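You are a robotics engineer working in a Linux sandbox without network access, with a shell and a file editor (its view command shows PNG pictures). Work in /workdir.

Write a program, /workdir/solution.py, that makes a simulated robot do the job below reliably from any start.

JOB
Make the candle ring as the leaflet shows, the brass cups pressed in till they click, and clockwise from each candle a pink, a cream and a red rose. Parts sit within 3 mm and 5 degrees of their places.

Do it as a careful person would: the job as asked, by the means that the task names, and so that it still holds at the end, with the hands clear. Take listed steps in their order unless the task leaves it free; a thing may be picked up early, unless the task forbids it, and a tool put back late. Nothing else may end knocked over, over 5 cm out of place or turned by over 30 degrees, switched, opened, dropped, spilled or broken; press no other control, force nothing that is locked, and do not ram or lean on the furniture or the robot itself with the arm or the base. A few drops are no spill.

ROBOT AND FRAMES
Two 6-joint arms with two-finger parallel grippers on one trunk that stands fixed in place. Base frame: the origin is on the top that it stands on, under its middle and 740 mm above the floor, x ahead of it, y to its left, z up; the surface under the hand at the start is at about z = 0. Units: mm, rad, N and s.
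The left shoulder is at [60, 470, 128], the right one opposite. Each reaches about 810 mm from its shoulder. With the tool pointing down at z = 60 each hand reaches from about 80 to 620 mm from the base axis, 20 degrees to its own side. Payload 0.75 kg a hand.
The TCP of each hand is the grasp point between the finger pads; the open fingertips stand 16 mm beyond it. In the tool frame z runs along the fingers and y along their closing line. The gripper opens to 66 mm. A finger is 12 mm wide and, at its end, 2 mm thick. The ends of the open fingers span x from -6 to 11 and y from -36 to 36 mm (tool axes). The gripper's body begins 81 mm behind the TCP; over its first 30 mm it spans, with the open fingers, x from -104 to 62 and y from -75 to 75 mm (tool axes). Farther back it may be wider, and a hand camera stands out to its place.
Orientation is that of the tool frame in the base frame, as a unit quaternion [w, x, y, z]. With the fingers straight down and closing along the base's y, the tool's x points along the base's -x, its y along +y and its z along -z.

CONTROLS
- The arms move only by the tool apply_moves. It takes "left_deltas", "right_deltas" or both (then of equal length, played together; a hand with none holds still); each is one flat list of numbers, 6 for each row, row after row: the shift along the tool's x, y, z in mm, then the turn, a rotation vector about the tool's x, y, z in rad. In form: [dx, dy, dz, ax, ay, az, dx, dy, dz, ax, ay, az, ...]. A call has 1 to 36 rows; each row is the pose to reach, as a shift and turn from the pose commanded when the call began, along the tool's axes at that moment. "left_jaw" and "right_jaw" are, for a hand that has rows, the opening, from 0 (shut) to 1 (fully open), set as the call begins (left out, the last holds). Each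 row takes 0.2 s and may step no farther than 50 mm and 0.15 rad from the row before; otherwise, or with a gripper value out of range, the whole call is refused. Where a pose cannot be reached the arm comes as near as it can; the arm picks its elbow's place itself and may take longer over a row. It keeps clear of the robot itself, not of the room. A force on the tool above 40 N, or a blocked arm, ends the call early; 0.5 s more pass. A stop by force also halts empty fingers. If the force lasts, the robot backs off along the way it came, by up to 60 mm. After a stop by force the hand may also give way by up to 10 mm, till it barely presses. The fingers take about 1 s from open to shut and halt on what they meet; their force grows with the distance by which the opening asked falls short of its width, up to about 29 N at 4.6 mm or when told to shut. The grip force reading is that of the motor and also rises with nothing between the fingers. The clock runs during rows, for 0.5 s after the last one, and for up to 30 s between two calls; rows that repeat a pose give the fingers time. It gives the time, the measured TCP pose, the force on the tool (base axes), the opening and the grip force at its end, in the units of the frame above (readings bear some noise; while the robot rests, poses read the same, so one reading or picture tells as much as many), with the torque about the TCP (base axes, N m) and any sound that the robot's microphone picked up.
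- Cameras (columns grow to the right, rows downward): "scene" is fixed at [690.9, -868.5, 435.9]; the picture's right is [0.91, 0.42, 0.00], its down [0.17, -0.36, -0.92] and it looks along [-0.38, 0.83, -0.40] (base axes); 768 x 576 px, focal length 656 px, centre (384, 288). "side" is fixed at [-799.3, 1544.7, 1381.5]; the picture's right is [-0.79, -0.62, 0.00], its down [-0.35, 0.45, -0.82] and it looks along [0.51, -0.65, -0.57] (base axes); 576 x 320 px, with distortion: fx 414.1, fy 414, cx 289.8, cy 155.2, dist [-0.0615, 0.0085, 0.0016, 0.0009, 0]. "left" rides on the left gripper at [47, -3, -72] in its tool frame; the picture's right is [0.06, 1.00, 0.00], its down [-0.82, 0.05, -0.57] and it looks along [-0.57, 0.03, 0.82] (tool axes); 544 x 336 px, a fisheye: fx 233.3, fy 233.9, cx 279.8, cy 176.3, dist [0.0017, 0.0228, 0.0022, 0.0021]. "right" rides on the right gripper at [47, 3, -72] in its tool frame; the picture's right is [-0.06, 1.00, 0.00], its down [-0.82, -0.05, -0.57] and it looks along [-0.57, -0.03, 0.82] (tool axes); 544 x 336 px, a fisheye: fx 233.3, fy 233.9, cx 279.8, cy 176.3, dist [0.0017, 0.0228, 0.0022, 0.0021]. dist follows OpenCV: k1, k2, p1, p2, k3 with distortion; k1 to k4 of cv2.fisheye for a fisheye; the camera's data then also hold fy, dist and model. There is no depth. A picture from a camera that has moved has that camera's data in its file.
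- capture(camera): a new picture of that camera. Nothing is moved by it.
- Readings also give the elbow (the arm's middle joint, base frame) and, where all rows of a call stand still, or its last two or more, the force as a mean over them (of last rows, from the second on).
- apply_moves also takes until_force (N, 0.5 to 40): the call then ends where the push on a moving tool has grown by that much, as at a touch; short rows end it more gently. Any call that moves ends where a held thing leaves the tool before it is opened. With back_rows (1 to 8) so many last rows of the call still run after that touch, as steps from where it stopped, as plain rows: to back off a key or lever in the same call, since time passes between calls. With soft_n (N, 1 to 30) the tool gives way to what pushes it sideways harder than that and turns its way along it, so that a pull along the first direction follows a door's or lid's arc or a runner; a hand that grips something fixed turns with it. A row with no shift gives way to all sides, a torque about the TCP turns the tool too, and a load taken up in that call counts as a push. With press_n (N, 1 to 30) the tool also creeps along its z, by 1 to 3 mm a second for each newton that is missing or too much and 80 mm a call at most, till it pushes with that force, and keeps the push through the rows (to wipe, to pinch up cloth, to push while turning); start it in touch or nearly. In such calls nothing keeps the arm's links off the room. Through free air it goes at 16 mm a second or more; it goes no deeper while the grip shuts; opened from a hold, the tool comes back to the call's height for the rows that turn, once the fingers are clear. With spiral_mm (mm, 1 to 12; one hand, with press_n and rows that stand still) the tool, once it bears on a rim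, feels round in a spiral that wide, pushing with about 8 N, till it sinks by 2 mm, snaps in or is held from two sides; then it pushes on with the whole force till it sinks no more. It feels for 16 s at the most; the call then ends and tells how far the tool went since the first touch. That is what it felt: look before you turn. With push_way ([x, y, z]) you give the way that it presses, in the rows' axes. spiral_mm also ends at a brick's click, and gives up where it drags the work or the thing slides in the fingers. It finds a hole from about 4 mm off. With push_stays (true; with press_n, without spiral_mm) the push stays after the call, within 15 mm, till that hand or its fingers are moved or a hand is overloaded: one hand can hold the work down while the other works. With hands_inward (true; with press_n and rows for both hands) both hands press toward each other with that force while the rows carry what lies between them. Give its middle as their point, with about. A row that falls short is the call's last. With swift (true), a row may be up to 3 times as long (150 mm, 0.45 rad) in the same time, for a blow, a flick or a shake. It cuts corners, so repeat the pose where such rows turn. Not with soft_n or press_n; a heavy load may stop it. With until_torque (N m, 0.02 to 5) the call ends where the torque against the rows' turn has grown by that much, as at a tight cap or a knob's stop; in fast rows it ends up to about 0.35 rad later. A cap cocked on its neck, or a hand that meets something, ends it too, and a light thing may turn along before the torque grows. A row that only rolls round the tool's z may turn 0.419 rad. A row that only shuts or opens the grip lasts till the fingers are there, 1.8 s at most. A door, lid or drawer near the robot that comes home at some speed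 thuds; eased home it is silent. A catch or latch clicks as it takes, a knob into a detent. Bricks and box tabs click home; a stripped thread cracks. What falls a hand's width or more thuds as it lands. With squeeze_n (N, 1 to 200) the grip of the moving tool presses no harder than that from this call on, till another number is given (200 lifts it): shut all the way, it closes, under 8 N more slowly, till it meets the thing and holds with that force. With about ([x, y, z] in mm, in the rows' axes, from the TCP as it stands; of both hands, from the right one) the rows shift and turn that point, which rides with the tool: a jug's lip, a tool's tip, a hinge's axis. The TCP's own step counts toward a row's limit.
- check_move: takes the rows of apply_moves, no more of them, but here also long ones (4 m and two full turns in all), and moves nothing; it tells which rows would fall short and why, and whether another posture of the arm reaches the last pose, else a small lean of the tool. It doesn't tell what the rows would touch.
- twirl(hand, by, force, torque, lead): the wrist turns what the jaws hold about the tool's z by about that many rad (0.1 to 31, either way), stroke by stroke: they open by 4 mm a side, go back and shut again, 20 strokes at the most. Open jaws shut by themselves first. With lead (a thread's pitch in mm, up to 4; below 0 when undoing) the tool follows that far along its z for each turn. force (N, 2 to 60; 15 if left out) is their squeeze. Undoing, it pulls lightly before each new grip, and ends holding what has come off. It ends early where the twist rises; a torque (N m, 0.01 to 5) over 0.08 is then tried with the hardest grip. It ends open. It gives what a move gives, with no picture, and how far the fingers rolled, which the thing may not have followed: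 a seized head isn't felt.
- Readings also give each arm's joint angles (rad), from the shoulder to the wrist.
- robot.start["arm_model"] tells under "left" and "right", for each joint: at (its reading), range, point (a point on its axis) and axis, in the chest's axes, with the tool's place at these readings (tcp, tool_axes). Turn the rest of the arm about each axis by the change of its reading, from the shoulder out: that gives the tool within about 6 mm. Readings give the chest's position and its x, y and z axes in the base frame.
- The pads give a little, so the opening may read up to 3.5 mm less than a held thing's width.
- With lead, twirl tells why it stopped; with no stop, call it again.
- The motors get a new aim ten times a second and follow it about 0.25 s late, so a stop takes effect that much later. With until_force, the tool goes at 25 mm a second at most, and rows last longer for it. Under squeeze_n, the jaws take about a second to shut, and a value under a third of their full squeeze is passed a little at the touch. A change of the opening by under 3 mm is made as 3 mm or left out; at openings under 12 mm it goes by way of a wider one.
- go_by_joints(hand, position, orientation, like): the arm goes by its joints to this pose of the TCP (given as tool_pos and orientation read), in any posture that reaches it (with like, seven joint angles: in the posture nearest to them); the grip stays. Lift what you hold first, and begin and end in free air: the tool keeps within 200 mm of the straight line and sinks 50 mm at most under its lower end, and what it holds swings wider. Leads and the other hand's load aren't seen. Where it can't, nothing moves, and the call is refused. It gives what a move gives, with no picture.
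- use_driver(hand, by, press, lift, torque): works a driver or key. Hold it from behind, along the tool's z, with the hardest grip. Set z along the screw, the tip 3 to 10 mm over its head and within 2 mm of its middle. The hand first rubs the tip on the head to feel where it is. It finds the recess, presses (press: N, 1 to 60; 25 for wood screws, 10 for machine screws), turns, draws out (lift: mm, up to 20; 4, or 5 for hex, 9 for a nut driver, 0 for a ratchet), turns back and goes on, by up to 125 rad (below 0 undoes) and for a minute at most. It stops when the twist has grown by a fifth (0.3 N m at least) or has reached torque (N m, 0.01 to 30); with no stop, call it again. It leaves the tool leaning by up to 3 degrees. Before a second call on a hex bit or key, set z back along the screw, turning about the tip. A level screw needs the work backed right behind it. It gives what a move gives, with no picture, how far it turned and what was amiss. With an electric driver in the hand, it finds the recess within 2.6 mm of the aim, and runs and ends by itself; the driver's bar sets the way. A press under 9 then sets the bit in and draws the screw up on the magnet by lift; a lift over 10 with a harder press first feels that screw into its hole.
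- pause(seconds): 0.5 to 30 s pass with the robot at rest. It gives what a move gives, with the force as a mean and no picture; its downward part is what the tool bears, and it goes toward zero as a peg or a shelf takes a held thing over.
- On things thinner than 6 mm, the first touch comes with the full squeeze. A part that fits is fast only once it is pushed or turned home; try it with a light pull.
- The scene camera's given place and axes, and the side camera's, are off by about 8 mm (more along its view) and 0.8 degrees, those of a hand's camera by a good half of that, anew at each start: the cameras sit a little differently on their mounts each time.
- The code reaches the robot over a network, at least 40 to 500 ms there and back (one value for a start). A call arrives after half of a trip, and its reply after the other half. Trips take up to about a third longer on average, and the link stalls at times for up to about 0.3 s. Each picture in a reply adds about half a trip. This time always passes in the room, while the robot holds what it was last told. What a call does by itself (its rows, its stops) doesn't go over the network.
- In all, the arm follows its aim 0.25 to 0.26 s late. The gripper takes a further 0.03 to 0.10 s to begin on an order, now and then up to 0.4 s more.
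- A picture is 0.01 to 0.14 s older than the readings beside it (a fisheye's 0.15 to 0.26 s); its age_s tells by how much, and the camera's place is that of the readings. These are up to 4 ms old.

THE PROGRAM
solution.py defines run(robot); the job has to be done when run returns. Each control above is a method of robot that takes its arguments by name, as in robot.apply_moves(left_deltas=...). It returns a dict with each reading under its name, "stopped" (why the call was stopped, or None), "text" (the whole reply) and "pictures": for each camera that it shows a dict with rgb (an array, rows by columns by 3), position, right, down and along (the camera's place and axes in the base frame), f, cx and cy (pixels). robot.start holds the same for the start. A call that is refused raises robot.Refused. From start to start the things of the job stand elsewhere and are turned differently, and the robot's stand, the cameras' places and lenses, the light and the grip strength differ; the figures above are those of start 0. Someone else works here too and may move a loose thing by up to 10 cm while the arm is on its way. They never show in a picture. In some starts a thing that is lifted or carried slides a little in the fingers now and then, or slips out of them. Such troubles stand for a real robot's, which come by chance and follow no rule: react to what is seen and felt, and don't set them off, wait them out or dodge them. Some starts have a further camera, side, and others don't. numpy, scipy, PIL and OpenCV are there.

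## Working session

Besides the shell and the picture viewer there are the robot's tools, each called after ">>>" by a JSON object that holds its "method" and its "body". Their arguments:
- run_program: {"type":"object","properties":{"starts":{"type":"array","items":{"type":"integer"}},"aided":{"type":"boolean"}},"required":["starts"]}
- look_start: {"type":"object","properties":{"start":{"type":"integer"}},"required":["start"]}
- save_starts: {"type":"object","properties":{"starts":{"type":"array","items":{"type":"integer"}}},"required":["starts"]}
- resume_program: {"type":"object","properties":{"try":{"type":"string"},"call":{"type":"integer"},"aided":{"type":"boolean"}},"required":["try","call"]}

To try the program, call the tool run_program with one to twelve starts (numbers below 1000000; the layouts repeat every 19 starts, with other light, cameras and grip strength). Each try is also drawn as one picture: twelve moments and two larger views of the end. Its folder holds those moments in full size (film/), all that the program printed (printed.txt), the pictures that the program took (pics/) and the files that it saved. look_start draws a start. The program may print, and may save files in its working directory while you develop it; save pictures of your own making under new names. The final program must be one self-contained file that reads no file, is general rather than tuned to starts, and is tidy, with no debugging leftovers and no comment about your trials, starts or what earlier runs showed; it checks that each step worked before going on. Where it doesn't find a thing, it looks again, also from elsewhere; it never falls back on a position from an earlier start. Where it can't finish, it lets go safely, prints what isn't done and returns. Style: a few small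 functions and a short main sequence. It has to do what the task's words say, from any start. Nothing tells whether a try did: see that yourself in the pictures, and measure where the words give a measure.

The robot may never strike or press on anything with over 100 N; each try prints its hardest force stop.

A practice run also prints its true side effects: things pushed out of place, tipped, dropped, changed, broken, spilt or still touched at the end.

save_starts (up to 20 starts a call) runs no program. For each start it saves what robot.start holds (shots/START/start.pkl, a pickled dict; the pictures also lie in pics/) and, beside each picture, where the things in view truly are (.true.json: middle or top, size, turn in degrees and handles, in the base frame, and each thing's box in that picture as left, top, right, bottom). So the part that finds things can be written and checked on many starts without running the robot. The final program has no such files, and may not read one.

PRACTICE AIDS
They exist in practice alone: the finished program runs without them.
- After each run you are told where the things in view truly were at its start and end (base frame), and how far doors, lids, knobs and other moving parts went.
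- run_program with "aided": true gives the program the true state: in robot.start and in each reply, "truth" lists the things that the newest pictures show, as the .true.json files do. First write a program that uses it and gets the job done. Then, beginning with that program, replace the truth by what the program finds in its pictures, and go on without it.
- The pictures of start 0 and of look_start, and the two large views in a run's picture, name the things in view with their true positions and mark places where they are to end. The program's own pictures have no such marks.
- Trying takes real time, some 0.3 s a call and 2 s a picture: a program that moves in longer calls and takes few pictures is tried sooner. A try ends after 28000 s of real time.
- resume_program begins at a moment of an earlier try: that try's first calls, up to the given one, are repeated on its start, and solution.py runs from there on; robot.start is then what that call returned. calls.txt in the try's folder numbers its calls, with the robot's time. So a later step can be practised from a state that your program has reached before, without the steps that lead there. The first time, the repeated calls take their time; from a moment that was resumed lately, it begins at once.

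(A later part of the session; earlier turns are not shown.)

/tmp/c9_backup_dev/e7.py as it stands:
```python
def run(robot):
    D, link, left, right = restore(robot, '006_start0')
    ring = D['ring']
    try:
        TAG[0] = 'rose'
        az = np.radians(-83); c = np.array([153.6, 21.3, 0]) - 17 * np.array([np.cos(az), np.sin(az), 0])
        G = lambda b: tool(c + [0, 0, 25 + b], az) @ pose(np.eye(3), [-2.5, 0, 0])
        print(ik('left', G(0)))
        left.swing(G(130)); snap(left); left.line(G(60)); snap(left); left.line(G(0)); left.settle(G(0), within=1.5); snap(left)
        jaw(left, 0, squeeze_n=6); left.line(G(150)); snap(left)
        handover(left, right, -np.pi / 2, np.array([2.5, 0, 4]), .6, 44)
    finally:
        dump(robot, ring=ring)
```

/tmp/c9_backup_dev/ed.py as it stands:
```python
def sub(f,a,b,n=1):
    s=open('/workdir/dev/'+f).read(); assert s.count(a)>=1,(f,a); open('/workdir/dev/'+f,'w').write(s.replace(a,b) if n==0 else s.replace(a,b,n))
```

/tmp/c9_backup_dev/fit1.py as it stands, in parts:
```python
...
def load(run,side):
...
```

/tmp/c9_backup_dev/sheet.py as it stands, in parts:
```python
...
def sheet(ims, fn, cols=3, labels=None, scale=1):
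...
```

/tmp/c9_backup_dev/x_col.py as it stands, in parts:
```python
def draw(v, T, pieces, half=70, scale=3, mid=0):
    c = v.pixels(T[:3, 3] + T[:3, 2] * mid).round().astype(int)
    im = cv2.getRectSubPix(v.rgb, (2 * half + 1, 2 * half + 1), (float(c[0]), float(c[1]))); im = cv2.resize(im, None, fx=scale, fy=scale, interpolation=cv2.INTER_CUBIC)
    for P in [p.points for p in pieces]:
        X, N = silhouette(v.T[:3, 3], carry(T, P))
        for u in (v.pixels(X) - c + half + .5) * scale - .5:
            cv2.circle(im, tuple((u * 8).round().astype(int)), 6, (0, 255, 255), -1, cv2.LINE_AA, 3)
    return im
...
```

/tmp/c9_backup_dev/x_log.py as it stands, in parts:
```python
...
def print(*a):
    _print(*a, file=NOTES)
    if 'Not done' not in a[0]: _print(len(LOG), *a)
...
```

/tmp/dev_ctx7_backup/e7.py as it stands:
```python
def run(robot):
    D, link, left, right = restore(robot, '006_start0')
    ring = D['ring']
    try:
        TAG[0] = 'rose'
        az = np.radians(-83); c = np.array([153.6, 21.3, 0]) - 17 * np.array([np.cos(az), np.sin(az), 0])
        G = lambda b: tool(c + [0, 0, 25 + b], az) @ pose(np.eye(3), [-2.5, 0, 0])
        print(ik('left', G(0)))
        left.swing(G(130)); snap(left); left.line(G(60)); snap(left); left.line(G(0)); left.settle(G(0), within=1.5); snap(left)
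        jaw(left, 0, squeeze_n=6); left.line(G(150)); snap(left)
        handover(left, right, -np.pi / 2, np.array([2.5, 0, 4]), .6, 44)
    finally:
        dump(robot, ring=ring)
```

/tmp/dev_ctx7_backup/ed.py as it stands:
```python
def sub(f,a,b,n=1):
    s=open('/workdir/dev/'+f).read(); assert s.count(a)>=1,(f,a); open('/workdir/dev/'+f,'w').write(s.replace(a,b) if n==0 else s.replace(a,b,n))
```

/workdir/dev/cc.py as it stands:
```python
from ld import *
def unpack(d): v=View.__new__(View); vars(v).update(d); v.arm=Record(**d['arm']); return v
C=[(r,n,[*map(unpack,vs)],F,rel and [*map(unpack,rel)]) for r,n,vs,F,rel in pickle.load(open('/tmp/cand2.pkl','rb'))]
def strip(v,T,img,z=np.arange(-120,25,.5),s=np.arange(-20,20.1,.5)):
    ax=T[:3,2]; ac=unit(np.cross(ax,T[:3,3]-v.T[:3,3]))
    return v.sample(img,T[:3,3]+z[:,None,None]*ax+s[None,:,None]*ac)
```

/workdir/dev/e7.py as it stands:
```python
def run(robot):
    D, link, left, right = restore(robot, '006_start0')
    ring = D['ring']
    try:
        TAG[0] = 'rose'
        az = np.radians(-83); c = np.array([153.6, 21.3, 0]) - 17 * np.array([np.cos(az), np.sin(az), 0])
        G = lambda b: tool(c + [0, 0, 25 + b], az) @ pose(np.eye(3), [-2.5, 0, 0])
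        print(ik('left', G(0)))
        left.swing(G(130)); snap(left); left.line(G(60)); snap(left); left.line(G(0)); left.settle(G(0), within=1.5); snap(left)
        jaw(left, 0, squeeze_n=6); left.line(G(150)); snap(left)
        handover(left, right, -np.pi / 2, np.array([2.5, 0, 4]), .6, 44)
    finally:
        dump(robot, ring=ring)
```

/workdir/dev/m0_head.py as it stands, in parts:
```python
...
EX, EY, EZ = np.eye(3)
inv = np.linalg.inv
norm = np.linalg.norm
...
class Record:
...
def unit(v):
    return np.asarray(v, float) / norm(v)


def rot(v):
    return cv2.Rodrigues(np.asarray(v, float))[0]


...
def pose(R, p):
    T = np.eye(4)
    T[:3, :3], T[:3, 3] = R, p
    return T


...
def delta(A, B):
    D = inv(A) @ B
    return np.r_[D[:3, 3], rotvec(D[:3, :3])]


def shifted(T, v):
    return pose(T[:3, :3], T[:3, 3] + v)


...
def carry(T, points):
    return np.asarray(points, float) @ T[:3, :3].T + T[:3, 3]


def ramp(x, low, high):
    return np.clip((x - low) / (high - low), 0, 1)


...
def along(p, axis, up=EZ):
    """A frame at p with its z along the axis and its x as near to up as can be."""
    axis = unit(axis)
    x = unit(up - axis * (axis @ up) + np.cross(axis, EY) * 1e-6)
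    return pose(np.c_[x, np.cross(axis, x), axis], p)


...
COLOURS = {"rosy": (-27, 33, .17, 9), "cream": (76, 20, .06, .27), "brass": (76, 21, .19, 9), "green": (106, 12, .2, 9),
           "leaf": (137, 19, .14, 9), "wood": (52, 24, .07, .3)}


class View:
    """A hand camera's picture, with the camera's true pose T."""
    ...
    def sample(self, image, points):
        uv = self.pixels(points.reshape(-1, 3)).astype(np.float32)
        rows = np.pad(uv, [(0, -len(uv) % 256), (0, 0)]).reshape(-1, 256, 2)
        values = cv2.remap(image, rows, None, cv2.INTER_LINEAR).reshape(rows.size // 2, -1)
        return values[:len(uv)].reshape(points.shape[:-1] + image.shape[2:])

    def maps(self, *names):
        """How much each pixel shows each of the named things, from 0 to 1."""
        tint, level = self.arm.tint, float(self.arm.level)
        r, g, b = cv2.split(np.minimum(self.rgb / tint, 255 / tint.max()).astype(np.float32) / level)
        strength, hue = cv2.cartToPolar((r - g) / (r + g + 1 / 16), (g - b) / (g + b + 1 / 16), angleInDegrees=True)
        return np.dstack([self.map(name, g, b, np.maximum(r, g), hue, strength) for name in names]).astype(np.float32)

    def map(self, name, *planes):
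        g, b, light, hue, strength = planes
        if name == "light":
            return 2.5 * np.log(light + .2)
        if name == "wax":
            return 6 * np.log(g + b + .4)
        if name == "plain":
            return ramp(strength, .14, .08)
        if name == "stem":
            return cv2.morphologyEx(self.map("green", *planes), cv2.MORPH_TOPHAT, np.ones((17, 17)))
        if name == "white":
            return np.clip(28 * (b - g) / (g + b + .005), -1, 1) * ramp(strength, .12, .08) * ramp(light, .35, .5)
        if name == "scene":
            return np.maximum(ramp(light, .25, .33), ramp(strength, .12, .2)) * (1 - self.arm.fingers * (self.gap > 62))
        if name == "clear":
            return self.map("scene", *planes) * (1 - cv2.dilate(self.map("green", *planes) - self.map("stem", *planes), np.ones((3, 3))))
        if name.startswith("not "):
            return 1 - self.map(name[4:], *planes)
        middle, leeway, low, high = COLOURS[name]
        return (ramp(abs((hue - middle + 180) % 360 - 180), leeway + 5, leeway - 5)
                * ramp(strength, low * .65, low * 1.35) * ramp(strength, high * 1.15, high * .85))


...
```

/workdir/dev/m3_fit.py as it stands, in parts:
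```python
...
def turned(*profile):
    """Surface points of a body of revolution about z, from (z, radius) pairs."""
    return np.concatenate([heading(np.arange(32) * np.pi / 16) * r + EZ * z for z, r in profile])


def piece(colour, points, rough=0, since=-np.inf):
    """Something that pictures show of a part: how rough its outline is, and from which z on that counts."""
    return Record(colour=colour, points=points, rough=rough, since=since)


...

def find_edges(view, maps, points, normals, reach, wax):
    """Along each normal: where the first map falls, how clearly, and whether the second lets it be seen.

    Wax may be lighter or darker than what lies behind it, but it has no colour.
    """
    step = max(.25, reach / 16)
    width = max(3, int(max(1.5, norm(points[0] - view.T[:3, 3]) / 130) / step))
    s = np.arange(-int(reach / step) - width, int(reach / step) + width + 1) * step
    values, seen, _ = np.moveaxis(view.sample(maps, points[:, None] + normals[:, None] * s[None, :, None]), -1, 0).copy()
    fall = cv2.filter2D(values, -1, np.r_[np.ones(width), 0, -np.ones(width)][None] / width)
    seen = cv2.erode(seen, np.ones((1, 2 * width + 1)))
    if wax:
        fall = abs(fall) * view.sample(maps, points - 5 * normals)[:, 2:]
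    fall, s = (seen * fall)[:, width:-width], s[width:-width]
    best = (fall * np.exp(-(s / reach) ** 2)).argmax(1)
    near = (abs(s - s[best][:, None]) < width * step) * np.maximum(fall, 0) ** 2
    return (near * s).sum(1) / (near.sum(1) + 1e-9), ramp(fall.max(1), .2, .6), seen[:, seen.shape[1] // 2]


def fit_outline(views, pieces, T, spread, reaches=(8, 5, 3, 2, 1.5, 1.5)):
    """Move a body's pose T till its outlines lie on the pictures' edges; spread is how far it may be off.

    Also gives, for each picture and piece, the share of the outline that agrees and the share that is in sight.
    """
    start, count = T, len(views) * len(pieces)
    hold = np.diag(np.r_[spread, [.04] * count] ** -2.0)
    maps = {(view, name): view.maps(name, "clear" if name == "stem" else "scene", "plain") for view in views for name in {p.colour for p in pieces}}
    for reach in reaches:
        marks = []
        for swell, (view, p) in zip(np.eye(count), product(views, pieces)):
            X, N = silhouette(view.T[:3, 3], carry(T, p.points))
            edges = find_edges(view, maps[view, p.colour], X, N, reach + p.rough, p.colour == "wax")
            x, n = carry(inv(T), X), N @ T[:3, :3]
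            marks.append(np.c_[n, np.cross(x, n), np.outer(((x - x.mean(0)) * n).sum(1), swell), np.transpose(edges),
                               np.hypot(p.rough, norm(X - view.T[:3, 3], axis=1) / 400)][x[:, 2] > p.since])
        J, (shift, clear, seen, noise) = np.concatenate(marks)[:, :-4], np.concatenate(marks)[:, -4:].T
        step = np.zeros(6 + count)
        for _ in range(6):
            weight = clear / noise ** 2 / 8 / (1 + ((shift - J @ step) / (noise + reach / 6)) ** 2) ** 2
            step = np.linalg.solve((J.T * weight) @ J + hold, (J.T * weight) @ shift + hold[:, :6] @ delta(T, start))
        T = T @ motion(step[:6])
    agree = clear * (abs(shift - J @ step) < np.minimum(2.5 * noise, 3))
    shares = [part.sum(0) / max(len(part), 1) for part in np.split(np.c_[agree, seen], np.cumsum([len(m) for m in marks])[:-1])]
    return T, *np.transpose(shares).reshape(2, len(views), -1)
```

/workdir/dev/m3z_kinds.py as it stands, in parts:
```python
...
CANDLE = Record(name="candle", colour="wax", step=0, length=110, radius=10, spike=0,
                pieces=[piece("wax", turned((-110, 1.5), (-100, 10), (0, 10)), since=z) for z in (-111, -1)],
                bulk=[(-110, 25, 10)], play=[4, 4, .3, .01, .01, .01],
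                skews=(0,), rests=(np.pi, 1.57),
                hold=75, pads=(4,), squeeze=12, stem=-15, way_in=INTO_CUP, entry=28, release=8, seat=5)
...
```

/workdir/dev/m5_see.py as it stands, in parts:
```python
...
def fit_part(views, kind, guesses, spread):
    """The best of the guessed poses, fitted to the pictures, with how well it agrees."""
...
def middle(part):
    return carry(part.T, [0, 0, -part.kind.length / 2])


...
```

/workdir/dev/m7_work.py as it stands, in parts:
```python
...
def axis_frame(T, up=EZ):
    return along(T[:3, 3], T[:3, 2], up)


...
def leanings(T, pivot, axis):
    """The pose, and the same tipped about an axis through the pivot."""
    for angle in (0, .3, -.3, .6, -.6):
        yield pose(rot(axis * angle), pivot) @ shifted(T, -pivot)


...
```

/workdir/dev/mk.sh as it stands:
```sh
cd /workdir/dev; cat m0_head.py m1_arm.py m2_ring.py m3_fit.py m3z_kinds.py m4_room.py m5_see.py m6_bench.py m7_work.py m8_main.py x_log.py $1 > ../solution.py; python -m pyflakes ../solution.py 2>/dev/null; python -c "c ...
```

View /tmp/a.png

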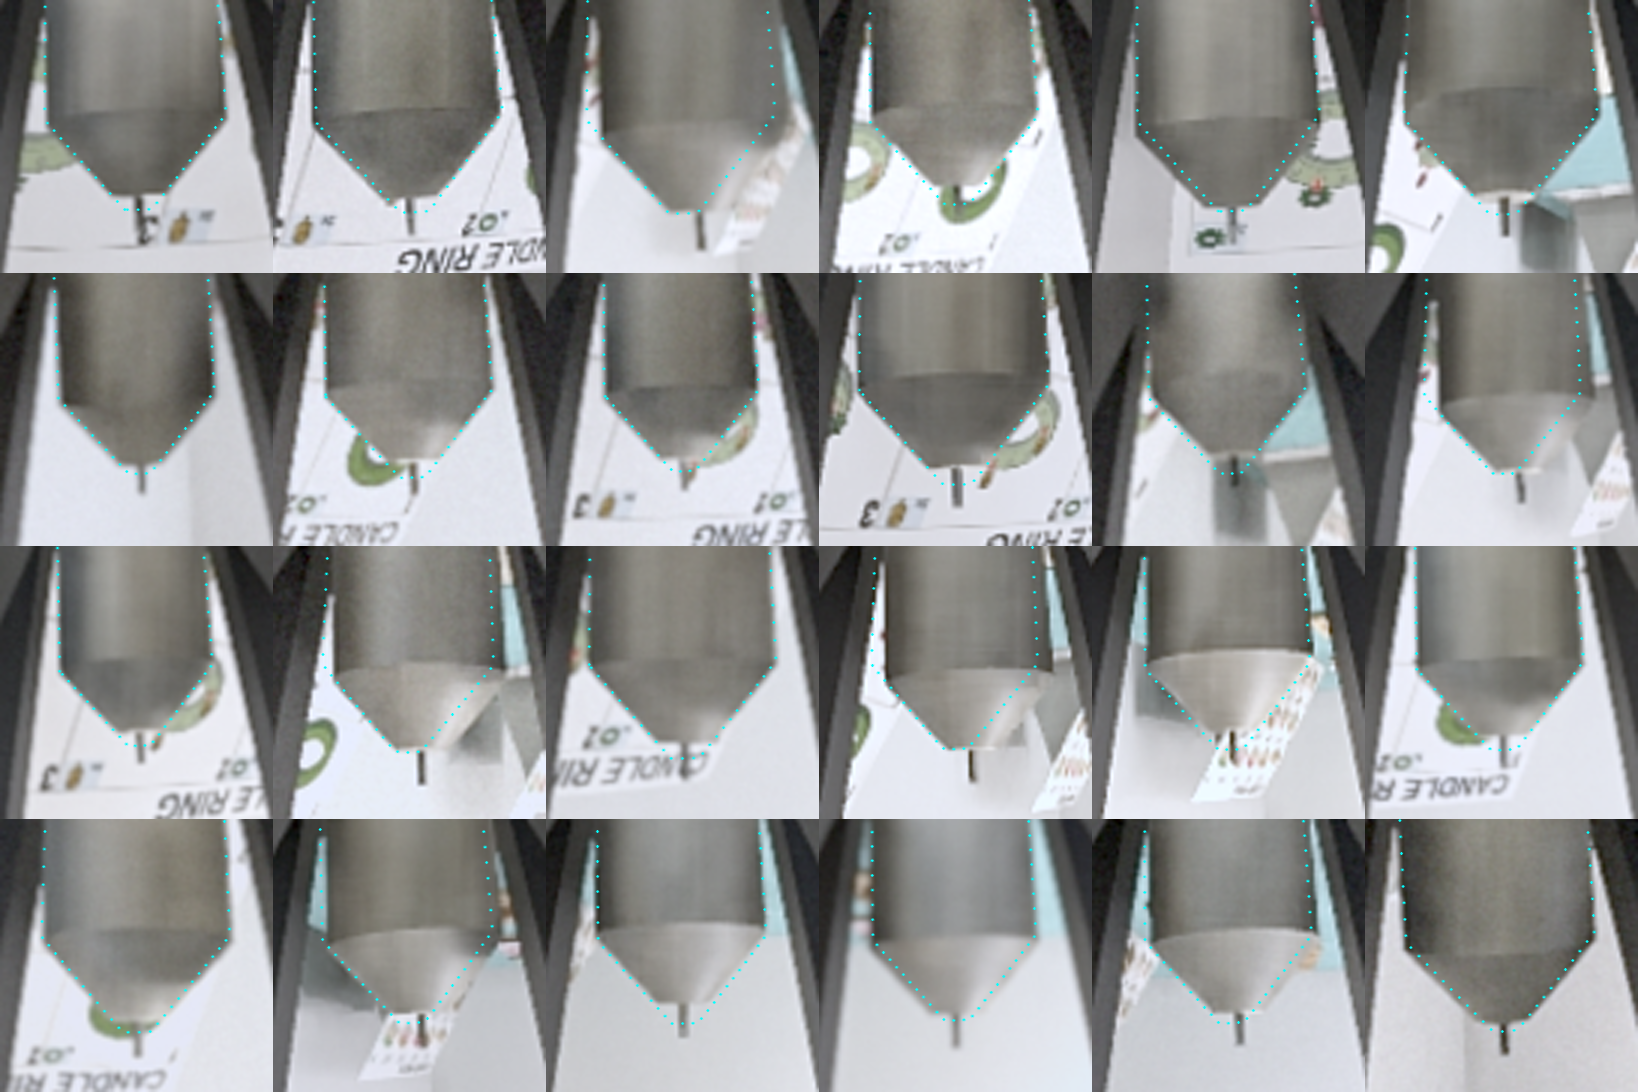

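```bash
cd /workdir/dev; grep -h "left the tool" ../runs/02[1-5]*/notes.txt ../runs/02[1-5]*/printed.txt 2>/dev/null | grep STOP | cut -c1-120; python - <<'EOF'
from ed import sub
sub('m3_fit.py','''def piece(colour, points, rough=0, since=-np.inf):
    """Something that pictures show of a part: how rough its outline is, and from which z on that counts."""
    return Record(colour=colour, points=points, rough=rough, since=since)''','''def piece(colour, points, rough=0, span=(-np.inf, np.inf)):
    """Something that pictures show of a part: how rough its outline is, and between which z that counts."""
    return Record(colour=colour, points=points, rough=rough, span=span)''')
sub('m3_fit.py','[x[:, 2] > p.since])','[np.digitize(x[:, 2], p.span) == 1])')
sub('m3_fit.py','''view.maps(name, "clear" if name == "stem" else "scene", "plain") for view''','''view.maps(name, SIGHT.get(name, "scene"), "plain") for view''')
sub('m0_head.py','''        if name == "clear":''','''        if name == "unhidden":
            return np.maximum(self.map("scene", *planes), self.gap < 30)
        if name == "clear":''')
sub('m0_head.py','''"wood": (52, 24, .07, .3)}
''','''"wood": (52, 24, .07, .3)}
SIGHT = {"stem": "clear", "wax": "unhidden"}
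''')
sub('m3z_kinds.py','''pieces=[piece("wax", turned((-110, 1.5), (-100, 10), (0, 10)), since=z) for z in (-111, -1)],''','''pieces=[piece("wax", turned((-109, 3), (-100.5, 10), (0, 10)), span=z) for z in ((-110, 1), (-1, 1), (-110, -98))],''')
EOF
cat > e6.py <<'EOF'
from cc import *
import functools, ld
View.maps=functools.lru_cache(40)(View.maps)
SM,GAIN=map(float,sys.argv[1:3])
src=open('m3_fit.py').read().replace('fall = abs(fall) *','fall = %f*abs(ndimage.gaussian_filter1d(fall,%f,axis=0,mode="wrap")) *'%(GAIN,SM)); exec(src,vars(ld)); fit_outline=ld.fit_outline
def blemish(view, T):
    across = unit(np.cross(T[:3, 2], T[:3, 3] - view.T[:3, 3]))
    face = carry(T, np.arange(-62, 1)[:, None, None] * EZ) + np.arange(-7, 8)[:, None] * across
    wax, seen = np.moveaxis(view.sample(view.maps("wax", "unhidden"), face), -1, 0)
    steps = ramp(abs(ndimage.gaussian_filter(wax, (1.2, 2), order=(1, 0))), .04, .12)
    return (steps * ndimage.minimum_filter(seen, 7))[:-3].mean(1).sum() / 10
X=[];E=[];D=[]
for r,n,views,F,_ in C:
    hand=views[0].tool; L=[];e=[]
    F0=F; F=fit_outline(views,CANDLE.pieces,F,[6,6,6,.2,.2,.1])[0]; D.append(delta(along(F0[:3,3],F0[:3,2]),along(F[:3,3],F[:3,2]))[:3])
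    for a,far in product((0,.15,-.15,.3,-.3,.6,-.6),(0,-9,9,18,27)):
        g=pose(rot(hand[:3,1]*a),hand[:3,3])@shifted(F@pose(np.eye(3),EZ*far),-hand[:3,3])
        T,agree,seen=fit_outline(views,CANDLE.pieces,g,[6,6,6,.2,.2,.1])
        L.append([*(agree.sum(0)/(seen.sum(0)+.3)),*[blemish(v,T) for v in views],*(agree.sum(1)/(seen.sum(1)+.1))]); e.append(norm(T[:3,3]-F[:3,3]))
    X.append(L);E.append(e)
X,err=np.array(X),np.array(E); np.savez('/tmp/f_%s_%s.npz'%tuple(sys.argv[1:3]),X=X,err=err)
print(sys.argv[1:],'shift',np.mean(D,0),np.std(D,0),np.abs(D).max(0)); print('true',X[:,0].mean(0),X[:,0].min(0),X[:,0].max(0),'\nwrong',X[err>5].mean(0)); print('converged',(err<2.5).mean(0).reshape(7,5))
for w in ([1/3]*3+[0,0],[1/3]*3+[-.1,-.1],[1/3]*3+[-.2,-.2]):
    s=X[...,:5]@w
    for lim in (4,10): print(lim,np.sort(np.where(err<2.5,s,-9).max(1)-np.where(err>lim,s,-9).max(1))[:10])
EOF
(python e6.py .01 1 > /tmp/o1 2>&1 & python e6.py 1.5 1.5 > /tmp/o2 2>&1; wait); cat /tmp/o1 /tmp/o2
```

```text
139 STOP cup 0 stopped in row 5 (right hand): the held thing left the tool; the commanded pose is now the measured one
['.01', '1'] shift [-0.06  0.01  0.49] [0.23 0.21 0.73] [1.08 0.57 5.43]
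true [0.67 0.69 0.72 0.04 0.19 0.79 0.77] [0.48 0.2  0.45 0.   0.02 0.53 0.27] [0.95 0.92 0.91 0.16 0.44 0.94 1.21] 
wrong [0.4  0.23 0.51 0.63 1.29 0.46 0.39]
converged [[0.99 0.96 0.3  0.   0.  ]
 [0.59 0.64 0.1  0.   0.  ]
 [0.74 0.66 0.19 0.   0.  ]
 [0.14 0.03 0.03 0.   0.  ]
 [0.   0.   0.   0.   0.  ]
 [0.   0.   0.   0.   0.  ]
 [0.   0.   0.   0.   0.  ]]
4 [-9.51  0.01  0.02  0.03  0.05  0.05  0.07  0.07  0.07  0.07]
10 [-9.46  0.01  0.02  0.03  0.05  0.07  0.07  0.08  0.08  0.09]
4 [-9.5   0.01  0.01  0.02  0.04  0.05  0.06  0.07  0.07  0.07]
10 [-9.42  0.01  0.02  0.04  0.1   0.1   0.1   0.11  0.12  0.13]
4 [-9.49 -0.02  0.01  0.01  0.04  0.04  0.05  0.05  0.06  0.06]
10 [-9.38 -0.02  0.01  0.06  0.07  0.1   0.11  0.11  0.11  0.12]
['1.5', '1.5'] shift [-0.05  0.02  0.57] [0.21 0.22 0.83] [0.92 0.7  6.  ]
true [0.73 0.76 0.77 0.04 0.19 0.84 0.86] [0.57 0.3  0.37 0.   0.   0.49 0.48] [0.96 0.94 0.91 0.16 0.45 0.95 1.3 ] 
wrong [0.46 0.29 0.59 0.66 1.31 0.55 0.46]
converged [[1.   0.93 0.26 0.   0.  ]
 [0.56 0.63 0.1  0.   0.  ]
 [0.6  0.47 0.14 0.   0.  ]
 [0.06 0.01 0.01 0.   0.  ]
 [0.   0.   0.   0.   0.  ]
 [0.   0.   0.   0.   0.  ]
 [0.   0.   0.   0.   0.  ]]
4 [-0.09 -0.03  0.01  0.01  0.01  0.01  0.03  0.03  0.04  0.05]
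10 [-0.07 -0.03  0.01  0.03  0.04  0.05  0.06  0.06  0.06  0.06]
4 [-0.12 -0.03 -0.01  0.03  0.03  0.04  0.04  0.05  0.05  0.06]
10 [-0.03 -0.01  0.02  0.03  0.04  0.08  0.09  0.1   0.11  0.11]
4 [-0.15 -0.02 -0.02  0.01  0.01  0.04  0.04  0.04  0.05  0.06]
10 [-0.02 -0.02  0.01  0.01  0.06  0.08  0.11  0.12  0.13  0.13]
```

```bash
cd /workdir/dev; python - <<'EOF'
from cc import *
d=np.load('/tmp/f_.01_1.npz'); X,err=d['X'],d['err']
s=X[...,:5]@([1/3]*3+[-.1,-.1]); m=np.where(err<2.5,s,-9).max(1)-np.where(err>4,s,-9).max(1)
G=list(product((0,.15,-.15,.3,-.3,.6,-.6),(0,-9,9,18,27))); ims=[]
for k in np.argsort(m)[:6]:
    j=np.where(err[k]>4,s[k],-9).argmax(); r,n,views,F,_=C[k]; hand=views[0].tool; a,far=G[j]
    F=fit_outline(views,CANDLE.pieces,F,[6,6,6,.2,.2,.1])[0]
    g=pose(rot(hand[:3,1]*a),hand[:3,3])@shifted(F@pose(np.eye(3),EZ*far),-hand[:3,3]); T=fit_outline(views,CANDLE.pieces,g,[6,6,6,.2,.2,.1])[0]
    print(r,n,'%.2f'%m[k],delta(F,T),X[k,0],X[k,j])
    for v,h,sc in zip(views,(130,65),(1,2)):
        for P in (F,T): ims.append(draw(v,P,CANDLE.pieces[:1],h,sc,-70 if sc==1 else -50))
sheet(ims,'/tmp/a.png',8)
EOF
```

```text
027_start52 1240 -9.50 [ 7.24  1.8   1.98 -0.02  0.11 -0.02] [0.48 0.2  0.63 0.   0.11 0.62 0.27] [0.47 0.37 0.69 0.   0.1  0.61 0.47]
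025_start22 1069 0.01 [-5.87  1.22  9.76 -0.02 -0.09  0.  ] [0.5  0.38 0.63 0.06 0.41 0.76 0.32] [0.43 0.34 0.6  0.   0.12 0.61 0.36]
025_start22 1119 0.01 [-1.41  4.2  -0.17 -0.07 -0.03 -0.04] [0.53 0.51 0.71 0.   0.19 0.7  0.58] [0.54 0.5  0.66 0.   0.17 0.72 0.52]
027_start53 1360 0.02 [  9.27 -13.17  30.79   0.15   0.1    0.01] [0.52 0.34 0.7  0.04 0.19 0.66 0.46] [0.44 0.38 0.73 0.   0.09 0.76 0.27]
021_start4 1324 0.04 [ 4.47  0.85 10.   -0.01  0.07 -0.01] [0.5  0.58 0.5  0.09 0.3  0.65 0.53] [0.48 0.45 0.58 0.   0.54 0.58 0.53]
027_start44 1362 0.05 [ 1.7  -4.99  4.44  0.08  0.03  0.01] [0.67 0.82 0.45 0.02 0.44 0.69 0.79] [0.62 0.74 0.51 0.01 0.38 0.6  0.88]
```

View /tmp/a.png

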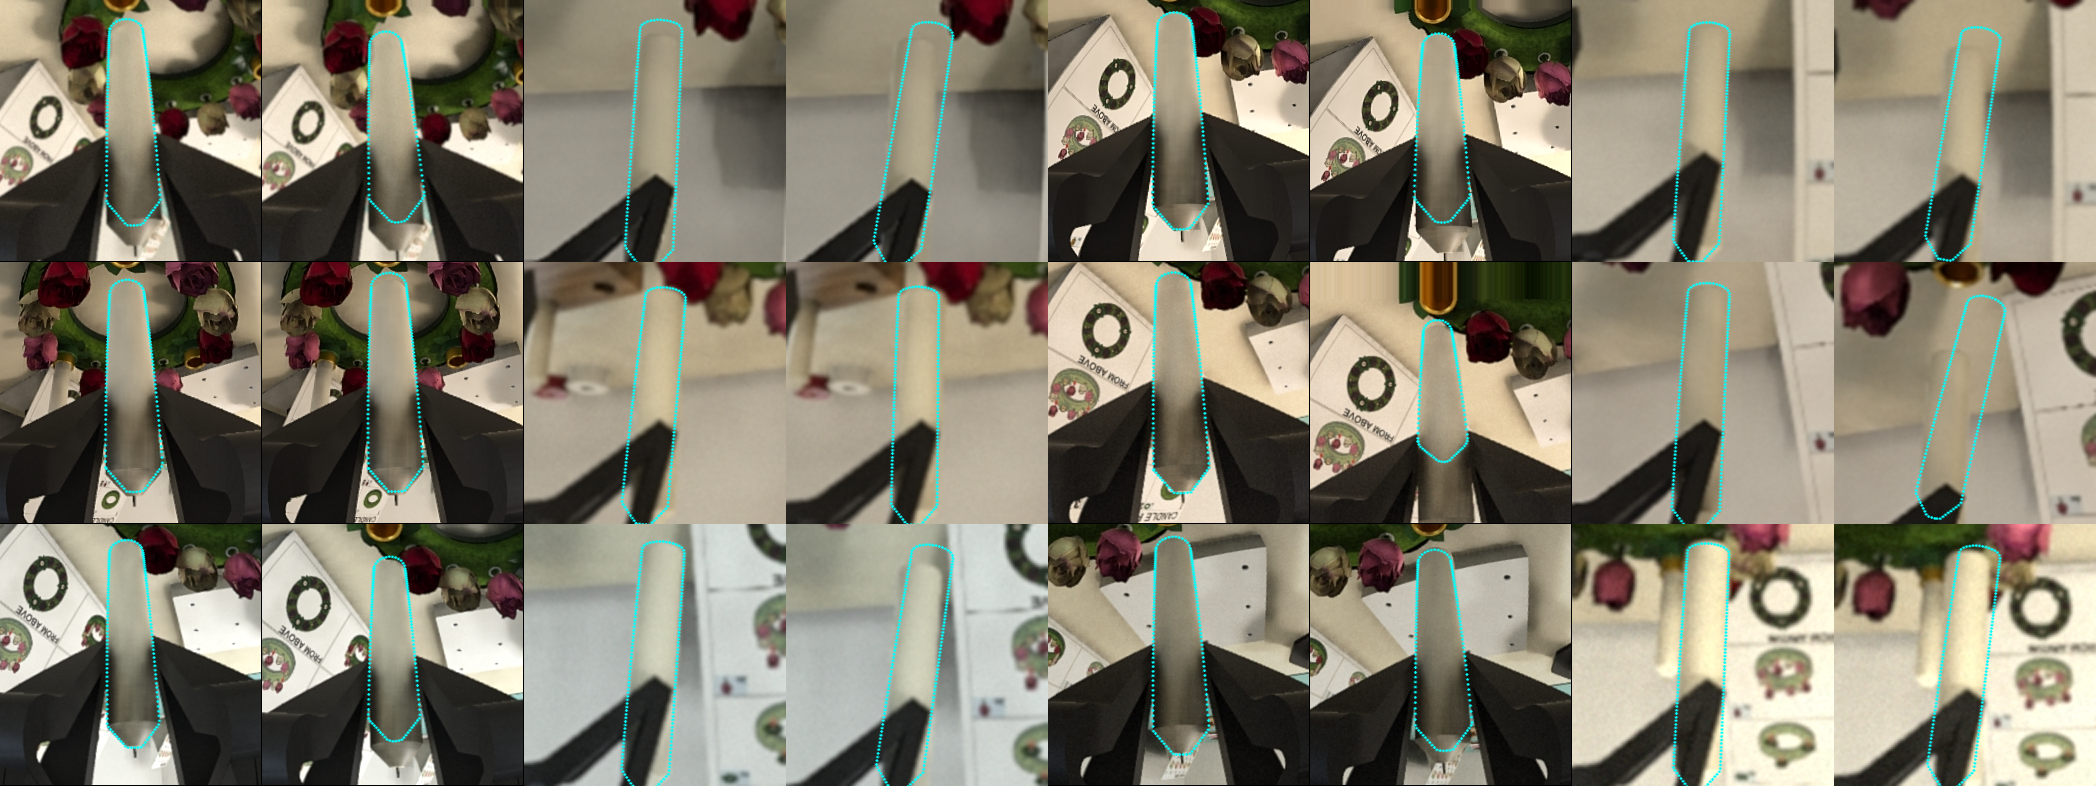

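```bash
cd /workdir/dev; python - <<'EOF'
s=open('e6.py').read()
s=s.replace("SM,GAIN=map(float,sys.argv[1:3])","SM,GAIN,W,PX=map(float,sys.argv[1:5])")
a=s.index("src=open('m3_fit.py')"); b=s.index("def blemish")
s=s[:a]+'''
def find_edges(view, maps, points, normals, reach, wax):
    step = max(.25, reach / 16)
    width = max(3, int(max(W, norm(points.mean(0) - view.T[:3, 3]) / PX) / step)); margin=2*width
    s = np.arange(-int(reach / step) - margin, int(reach / step) + margin + 1) * step
    values, seen, _ = np.moveaxis(view.sample(maps, points[:, None] + normals[:, None] * s[None, :, None]), -1, 0).copy()
    fall = cv2.filter2D(values, -1, np.r_[np.ones(width), 0, -np.ones(width)][None] / width)
    window=np.ones((1, 2 * width + 1))
    seen = cv2.erode(seen, window)
    fall = cv2.morphologyEx(abs(ndimage.gaussian_filter1d(fall, SM, axis=0, mode="wrap")), cv2.MORPH_TOPHAT, window) * GAIN * view.sample(maps, points - 5 * normals)[:, 2:]
    fall, s = (seen * fall)[:, margin:-margin], s[margin:-margin]
    best = (fall * np.exp(-(s / reach) ** 2)).argmax(1)
    near = (abs(s - s[best][:, None]) < width * step) * np.maximum(fall, 0) ** 2
    return (near * s).sum(1) / (near.sum(1) + 1e-9), ramp(fall.max(1), .2, .6), seen[:, seen.shape[1] // 2]
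ld.find_edges=find_edges
'''+s[b:]
s=s.replace("'/tmp/f_%s_%s.npz'%tuple(sys.argv[1:3])","'/tmp/f_%s.npz'%'_'.join(sys.argv[1:])").replace("print('converged',(err<2.5).mean(0).reshape(7,5))","print('converged',(err<2.5).mean(0).reshape(7,5)[:4,:3].ravel())").replace("[1/3]*3+[0,0],","").replace("[:10]","[:8]")
open('e7.py','w').write(s)
EOF
(python e7.py 1.5 3 1.5 130 > /tmp/o1 2>&1 & python e7.py 1.5 3 .75 130 > /tmp/o2 2>&1; wait; python e7.py 2.5 5 1 110 > /tmp/o3 2>&1 & python e7.py 1.5 2 1 100 > /tmp/o4 2>&1; wait); cat /tmp/o[1-4]
```

```text
['1.5', '3', '1.5', '130'] shift [-0.1   0.02  0.51] [0.27 0.25 0.69] [1.29 0.79 3.79]
true [0.72 0.77 0.73 0.04 0.2  0.83 0.85] [0.56 0.41 0.35 0.   0.02 0.56 0.44] [0.93 0.94 0.9  0.16 0.46 0.95 1.28] 
wrong [0.39 0.25 0.44 0.64 1.3  0.45 0.37]
converged [0.99 0.89 0.16 0.76 0.87 0.04 0.83 0.67 0.07 0.14 0.04 0.  ]
4 [-9.55  0.    0.06  0.08  0.1   0.1   0.1   0.13]
10 [-9.55  0.1   0.13  0.14  0.15  0.16  0.16  0.18]
4 [-9.49 -0.    0.04  0.07  0.09  0.1   0.11  0.12]
10 [-9.49  0.07  0.15  0.17  0.17  0.18  0.18  0.18]
['1.5', '3', '.75', '130'] shift [-0.11  0.03  0.58] [0.21 0.25 0.63] [0.74 0.72 2.29]
true [0.75 0.78 0.73 0.04 0.19 0.85 0.85] [0.57 0.47 0.37 0.   0.   0.44 0.5 ] [0.9  0.94 0.89 0.16 0.46 0.96 1.31] 
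wrong [0.39 0.23 0.41 0.65 1.31 0.41 0.37]
converged [1.   0.96 0.07 0.77 0.9  0.04 0.89 0.8  0.03 0.13 0.07 0.  ]
4 [-0.04  0.09  0.09  0.09  0.11  0.12  0.12  0.15]
10 [0.09 0.11 0.13 0.15 0.15 0.16 0.2  0.2 ]
4 [-0.06  0.07  0.08  0.1   0.11  0.13  0.13  0.14]
10 [0.11 0.11 0.11 0.13 0.13 0.19 0.2  0.21]
['2.5', '5', '1', '110'] shift [-0.11  0.02  0.64] [0.35 0.3  0.66] [1.56 1.   2.79]
true [0.78 0.82 0.77 0.03 0.19 0.87 0.92] [0.63 0.6  0.38 0.   0.01 0.57 0.65] [0.91 0.95 0.95 0.15 0.45 0.95 1.35] 
wrong [0.45 0.31 0.5  0.67 1.33 0.49 0.46]
converged [0.99 0.86 0.09 0.7  0.84 0.01 0.69 0.36 0.   0.01 0.01 0.  ]
4 [0.   0.03 0.04 0.06 0.06 0.09 0.1  0.11]
10 [0.09 0.12 0.12 0.13 0.15 0.16 0.16 0.17]
4 [0.   0.03 0.04 0.07 0.07 0.08 0.08 0.09]
10 [0.12 0.13 0.13 0.15 0.16 0.16 0.17 0.17]
['1.5', '2', '1', '100'] shift [-0.09 -0.    0.51] [0.21 0.23 0.61] [0.77 0.71 2.07]
true [0.71 0.75 0.71 0.04 0.19 0.83 0.81] [0.56 0.41 0.35 0.   0.   0.42 0.45] [0.88 0.94 0.92 0.16 0.44 0.96 1.22] 
wrong [0.38 0.23 0.39 0.63 1.29 0.39 0.36]
converged [1.   0.96 0.11 0.81 0.86 0.04 0.89 0.79 0.06 0.13 0.1  0.01]
4 [0.01 0.02 0.06 0.06 0.07 0.09 0.1  0.12]
10 [0.06 0.1  0.1  0.13 0.15 0.17 0.17 0.18]
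4 [0.   0.01 0.03 0.05 0.08 0.09 0.1  0.11]
10 [0.04 0.1  0.11 0.12 0.17 0.18 0.19 0.19]
```

```bash
cd /workdir/dev; python - <<'EOF'
from ed import sub
s=open('m3_fit.py').read(); a=s.index('def find_edges'); b=s.index('def fit_outline')
open('m3_fit.py','w').write(s[:a]+'''def find_edges(view, maps, points, normals, reach, wax):
    """Along each normal: where the first map falls, how clearly, and whether the second lets it be seen.

    Wax has no colour, and may be a little lighter or darker than what lies behind it, but its edges are sharp and straight.
    """
    step = max(.25, reach / 16)
    width = max(3, int(max(.75 if wax else 1.5, norm(points.mean(0) - view.T[:3, 3]) / 130) / step))
    s = np.arange(-int(reach / step) - 2 * width, int(reach / step) + 2 * width + 1) * step
    values, seen, _ = np.moveaxis(view.sample(maps, points[:, None] + normals[:, None] * s[None, :, None]), -1, 0).copy()
    fall = cv2.filter2D(values, -1, np.r_[np.ones(width), 0, -np.ones(width)][None] / width)
    window = np.ones((1, 2 * width + 1))
    seen = cv2.erode(seen, window)
    if wax:
        fall = abs(ndimage.gaussian_filter1d(fall, 1.5, axis=0, mode="wrap"))
        fall = 3 * cv2.morphologyEx(fall, cv2.MORPH_TOPHAT, window) * view.sample(maps, points - 5 * normals)[:, 2:]
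    fall, s = (seen * fall)[:, 2 * width:-2 * width], s[2 * width:-2 * width]
    best = (fall * np.exp(-(s / reach) ** 2)).argmax(1)
    near = (abs(s - s[best][:, None]) < width * step) * np.maximum(fall, 0) ** 2
    return (near * s).sum(1) / (near.sum(1) + 1e-9), ramp(fall.max(1), .2, .6), seen[:, seen.shape[1] // 2]


'''+s[b:])
EOF
cat > e8.py <<'EOF'
from cc import *
import functools, ld
View.maps=functools.lru_cache(40)(View.maps)
exec(open('e6.py').read().split('def blemish')[1].split('X=[]')[0].join(['def blemish','']))
SP=eval(sys.argv[1])
X=[];E=[];D=[]
for r,n,views,F,_ in C:
    hand=views[0].tool; L=[];e=[]
    F=hand@axis_frame(inv(hand)@F,-EZ)
    F0=F; F=fit_outline(views,CANDLE.pieces,F,[6,6,6,.2,.2,.1])[0]; D.append(delta(along(F0[:3,3],F0[:3,2]),along(F[:3,3],F[:3,2]))[:3])
    H=axis_frame(inv(hand)@F,-EZ); D[-1]=np.r_[H[1,3],H[1,2]*100,carry(H,[0,0,-75])[1]]
    H[1,3]=0; H=along(H[:3,3],H[:3,2]*[1,0,1],-EZ)
    for a,far in product((0,.15,-.15,.3,-.3,.6,-.6),(0,-9,9,18,27)):
        g=pose(rot(hand[:3,1]*a),hand[:3,3])@shifted(hand@H@pose(np.eye(3),EZ*far),-hand[:3,3])
        T,agree,seen=fit_outline(views,CANDLE.pieces,g,SP)
        L.append([*(agree.sum(0)/(seen.sum(0)+.3)),*[blemish(v,T) for v in views],*(agree.sum(1)/(seen.sum(1)+.1))]); e.append(norm(T[:3,3]-F[:3,3]))
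    X.append(L);E.append(e)
X,err=np.array(X),np.array(E); print(SP,'y foot, slope, y grip',np.mean(D,0),np.std(D,0),np.abs(D).max(0), np.sort(err[:,0])[-5:])
print('true',X[:,0].mean(0),X[:,0].min(0),'\nwrong',X[err>5].mean(0)); print('converged',(err<2.5).mean(0).reshape(7,5)[:4,:3].ravel())
for w in ([1/3]*3+[0,0],[1/3]*3+[-.1,-.1]):
    s=X[...,:5]@w
    for lim in (4,10): print(lim,np.sort(np.where(err<2.5,s,-9).max(1)-np.where(err>lim,s,-9).max(1))[:8], np.sort(np.where(err>lim,s,-9).max(1))[-3:])
EOF
(python e8.py '[6,6,6,.2,.2,.1]' > /tmp/o1 2>&1 & python e8.py '[6,1.2,6,.015,.2,.01]' > /tmp/o2 2>&1; wait); cat /tmp/o[12]
```

```text
[6, 6, 6, 0.2, 0.2, 0.1] y foot, slope, y grip [-0.   -0.31  0.23] [0.71 0.83 0.41] [1.7  2.93 1.3 ] [0.29 0.29 0.3  0.35 1.37]
true [0.74 0.77 0.73 0.03 0.19 0.85 0.85] [0.56 0.31 0.28 0.   0.   0.42 0.42] 
wrong [0.39 0.23 0.41 0.65 1.31 0.4  0.38]
converged [1.   0.97 0.04 0.77 0.91 0.04 0.89 0.81 0.06 0.09 0.07 0.01]
4 [0.02 0.07 0.08 0.08 0.09 0.09 0.1  0.11] [0.72 0.72 0.72]
10 [0.08 0.09 0.14 0.14 0.14 0.15 0.15 0.16] [0.61 0.65 0.66]
4 [-0.    0.09  0.09  0.1   0.1   0.11  0.13  0.13] [0.67 0.69 0.69]
10 [0.1  0.15 0.16 0.16 0.18 0.19 0.19 0.19] [0.54 0.57 0.57]
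[6, 1.2, 6, 0.015, 0.2, 0.01] y foot, slope, y grip [-0.   -0.31  0.23] [0.71 0.83 0.41] [1.7  2.93 1.3 ] [0.33 0.42 0.43 0.67 1.25]
true [0.74 0.78 0.74 0.03 0.19 0.85 0.85] [0.57 0.48 0.36 0.   0.   0.43 0.52] 
wrong [0.37 0.21 0.41 0.6  1.29 0.38 0.37]
converged [1.   0.97 0.04 0.8  0.9  0.04 0.89 0.84 0.03 0.1  0.1  0.01]
4 [0.01 0.05 0.06 0.07 0.09 0.1  0.12 0.12] [0.69 0.69 0.7 ]
10 [0.01 0.07 0.1  0.14 0.15 0.16 0.16 0.17] [0.6  0.65 0.66]
4 [0.04 0.07 0.1  0.1  0.1  0.12 0.12 0.14] [0.65 0.65 0.66]
10 [0.1  0.1  0.12 0.16 0.16 0.17 0.17 0.18] [0.54 0.54 0.6 ]
```

```bash
cd /workdir/dev; cat > e9.py <<'EOF'
from cc import *
import ld; ld.note=lambda *a:None
for r,n,views,F,rel in C[:27]:
    H=inv(views[0].tool)@F; hand=rel[0].tool; out=[]
    for a in (0,.3,-.3,.15,-.15):
        T=pose(rot(hand[:3,1]*a),hand[:3,3])@shifted(hand@H,-hand[:3,3])
        f=fit_part(rel,CANDLE,[T],[4,4,2,.08,.08,.3]); out.append('%s %.0f'%(f.shown,norm(middle(f)-middle(Record(kind=CANDLE,T=T)))))
    print(r,n,*out,sep=' | ')
EOF
python e9.py
```

```text
027_start40 | 1276 | [0.66 0.42] 1 | [0.52 0.28] 2 | [0.62 0.25] 5 | [0.54 0.39] 1 | [0.68 0.31] 3
027_start40 | 1317 | [0.72 0.7 ] 1 | [0.67 0.45] 4 | [0.65 0.28] 5 | [0.69 0.69] 2 | [0.71 0.68] 4
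027_start40 | 1357 | [0.66 0.66] 2 | [0.53 0.35] 5 | [0.67 0.28] 6 | [0.64 0.69] 4 | [0.66 0.67] 4
027_start42 | 1436 | [0.69 0.65] 2 | [0.55 0.34] 3 | [0.72 0.44] 7 | [0.66 0.64] 2 | [0.71 0.51] 4
027_start42 | 1475 | [0.73 0.75] 1 | [0.47 0.53] 2 | [0.58 0.32] 3 | [0.71 0.76] 4 | [0.75 0.74] 4
027_start42 | 1516 | [0.63 0.68] 2 | [0.47 0.38] 1 | [0.53 0.66] 7 | [0.64 0.72] 4 | [0.57 0.53] 1
027_start43 | 1119 | [0.65 0.63] 1 | [0.51 0.32] 4 | [0.52 0.26] 4 | [0.65 0.54] 2 | [0.67 0.6 ] 4
027_start43 | 1167 | [0.65 0.71] 1 | [0.46 0.28] 1 | [0.62 0.47] 8 | [0.64 0.69] 4 | [0.65 0.74] 4
027_start43 | 1203 | [0.64 0.64] 2 | [0.51 0.36] 2 | [0.6  0.64] 8 | [0.66 0.66] 4 | [0.6  0.68] 4
027_start44 | 1269 | [0.66 0.39] 1 | [0.48 0.15] 2 | [0.59 0.37] 4 | [0.65 0.36] 2 | [0.57 0.45] 2
027_start44 | 1323 | [0.67 0.64] 1 | [0.57 0.47] 2 | [0.52 0.38] 1 | [0.58 0.45] 1 | [0.56 0.41] 2
027_start44 | 1362 | [0.63 0.62] 2 | [0.34 0.38] 4 | [0.57 0.33] 2 | [0.64 0.59] 4 | [0.64 0.65] 4
027_start45 | 1275 | [0.68 0.6 ] 0 | [0.55 0.28] 1 | [0.7 0.3] 5 | [0.68 0.6 ] 3 | [0.63 0.25] 1
027_start45 | 1316 | [0.7  0.61] 1 | [0.68 0.42] 3 | [0.57 0.56] 7 | [0.71 0.62] 3 | [0.73 0.53] 4
027_start45 | 1357 | [0.69 0.69] 1 | [0.45 0.32] 2 | [0.62 0.48] 7 | [0.67 0.69] 3 | [0.66 0.69] 4
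027_start48 | 1195 | [0.67 0.7 ] 1 | [0.36 0.33] 1 | [0.52 0.44] 3 | [0.64 0.69] 4 | [0.63 0.55] 2
027_start48 | 1247 | [0.68 0.71] 2 | [0.47 0.41] 2 | [0.59 0.29] 3 | [0.65 0.65] 3 | [0.66 0.67] 4
027_start48 | 1289 | [0.66 0.74] 2 | [0.65 0.5 ] 5 | [0.59 0.47] 7 | [0.67 0.76] 4 | [0.59 0.55] 4
027_start52 | 1197 | [0.63 0.59] 1 | [0.52 0.21] 1 | [0.55 0.28] 2 | [0.58 0.54] 4 | [0.63 0.59] 4
027_start52 | 1240 | [0.75 0.6 ] 2 | [0.7  0.59] 5 | [0.47 0.21] 3 | [0.72 0.66] 3 | [0.66 0.6 ] 4
027_start52 | 1415 | [0.69 0.65] 2 | [0.46 0.44] 2 | [0.5  0.23] 3 | [0.66 0.43] 2 | [0.65 0.67] 4
027_start53 | 1360 | [0.7  0.44] 1 | [0.44 0.29] 4 | [0.62 0.5 ] 7 | [0.62 0.3 ] 0 | [0.62 0.5 ] 3
027_start53 | 1406 | [0.68 0.64] 1 | [0.45 0.46] 2 | [0.6  0.41] 7 | [0.68 0.63] 4 | [0.72 0.67] 4
027_start53 | 1450 | [0.67 0.66] 2 | [0.48 0.46] 3 | [0.55 0.35] 3 | [0.66 0.66] 5 | [0.65 0.64] 3
027_start54 | 1122 | [0.67 0.64] 0 | [0.46 0.4 ] 3 | [0.58 0.25] 2 | [0.65 0.66] 3 | [0.62 0.24] 1
027_start54 | 1164 | [0.67 0.65] 1 | [0.54 0.42] 0 | [0.57 0.34] 1 | [0.66 0.66] 4 | [0.62 0.45] 1
027_start54 | 1203 | [0.65 0.7 ] 1 | [0.49 0.27] 1 | [0.55 0.3 ] 2 | [0.64 0.69] 4 | [0.58 0.35] 2
```

```bash
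cd /workdir/dev; cat > e9.py <<'EOF'
from cc import *
import ld,functools; ld.note=lambda *a:None
View.maps=functools.lru_cache(40)(View.maps)
def slips(T,hand,fars): return [*leanings(T,hand[:3,3],hand[:3,1]),*[T@pose(np.eye(3),EZ*far) for far in fars]]
R=[]
for r,n,views,F,rel in C[:27]:
    H=inv(views[0].tool)@F; hand=rel[0].tool; out=[]
    for a,d in ((0,0),(.3,0),(-.3,0),(.15,0),(-.15,0),(0,20),(0,12),(0,-25)):
        T=pose(rot(hand[:3,1]*a),hand[:3,3])@shifted(hand@H@pose(np.eye(3),EZ*d),-hand[:3,3])
        f=fit_part(rel,CANDLE,slips(T,hand,(-18,-9,9,18,27)),[6,6,6,.2,.2,.1]); out.append((norm(f.T[:3,3]-T[:3,3]),f.score,f.agree.min()))
    R.append(out)
R=np.array(R); print(R[...,0].T.round(0).astype(int)); print(R[:,0,1:].T)
EOF
python e9.py
```

```text
[[10  2  2  9 16  8  1  1 11 14  2 14  9  8  3  3  7 10 16  4 19 12 26 12  2 17 13]
 [34 21 23  5 21 32 21 23 34 36 22 38 23 31 21 24 16 23 24 21  5 35  2 11 50 41 36]
 [14 13 14 15 10 15 24 16 12 11 25 10 15 16 13 26 30 14  9 28 43 12 49 12  9  7 11]
 [ 1 16 11 20 22 18 12 40 22 23 18 21 21 19 10 20 19 11 12  9  6 23 14 18  9 24 11]
 [ 3 13 13  4 12  4 13 22  1  0  4  4  3  5 14  5 41 13 12 17 19  1 38 42  2  1 22]
 [19 19 18 20 27 18 19 19 18 19 27 11 20 19 18 18 42 17 19 22 11 19 32 18 20 18 18]
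 [11 38 10 23 28 14 12 11 18 20 12 10 12 19 18 10 36 10 21 14 25 19 10 10 12 10 10]
 [ 6  2  8 12 12  2  7  5  2 10  9  6 10 10  7  4 11  9  6  4 19  8 10  1  1  1  6]]
[[0.47 0.53 0.46 0.49 0.5  0.49 0.45 0.45 0.5  0.42 0.42 0.46 0.5  0.57 0.47 0.46 0.51 0.52 0.49 0.55 0.5  0.48 0.54 0.47 0.5  0.5  0.53]
 [0.22 0.53 0.44 0.21 0.36 0.39 0.46 0.47 0.4  0.36 0.38 0.32 0.26 0.47 0.49 0.47 0.53 0.39 0.36 0.43 0.46 0.3  0.61 0.31 0.49 0.38 0.33]]
```

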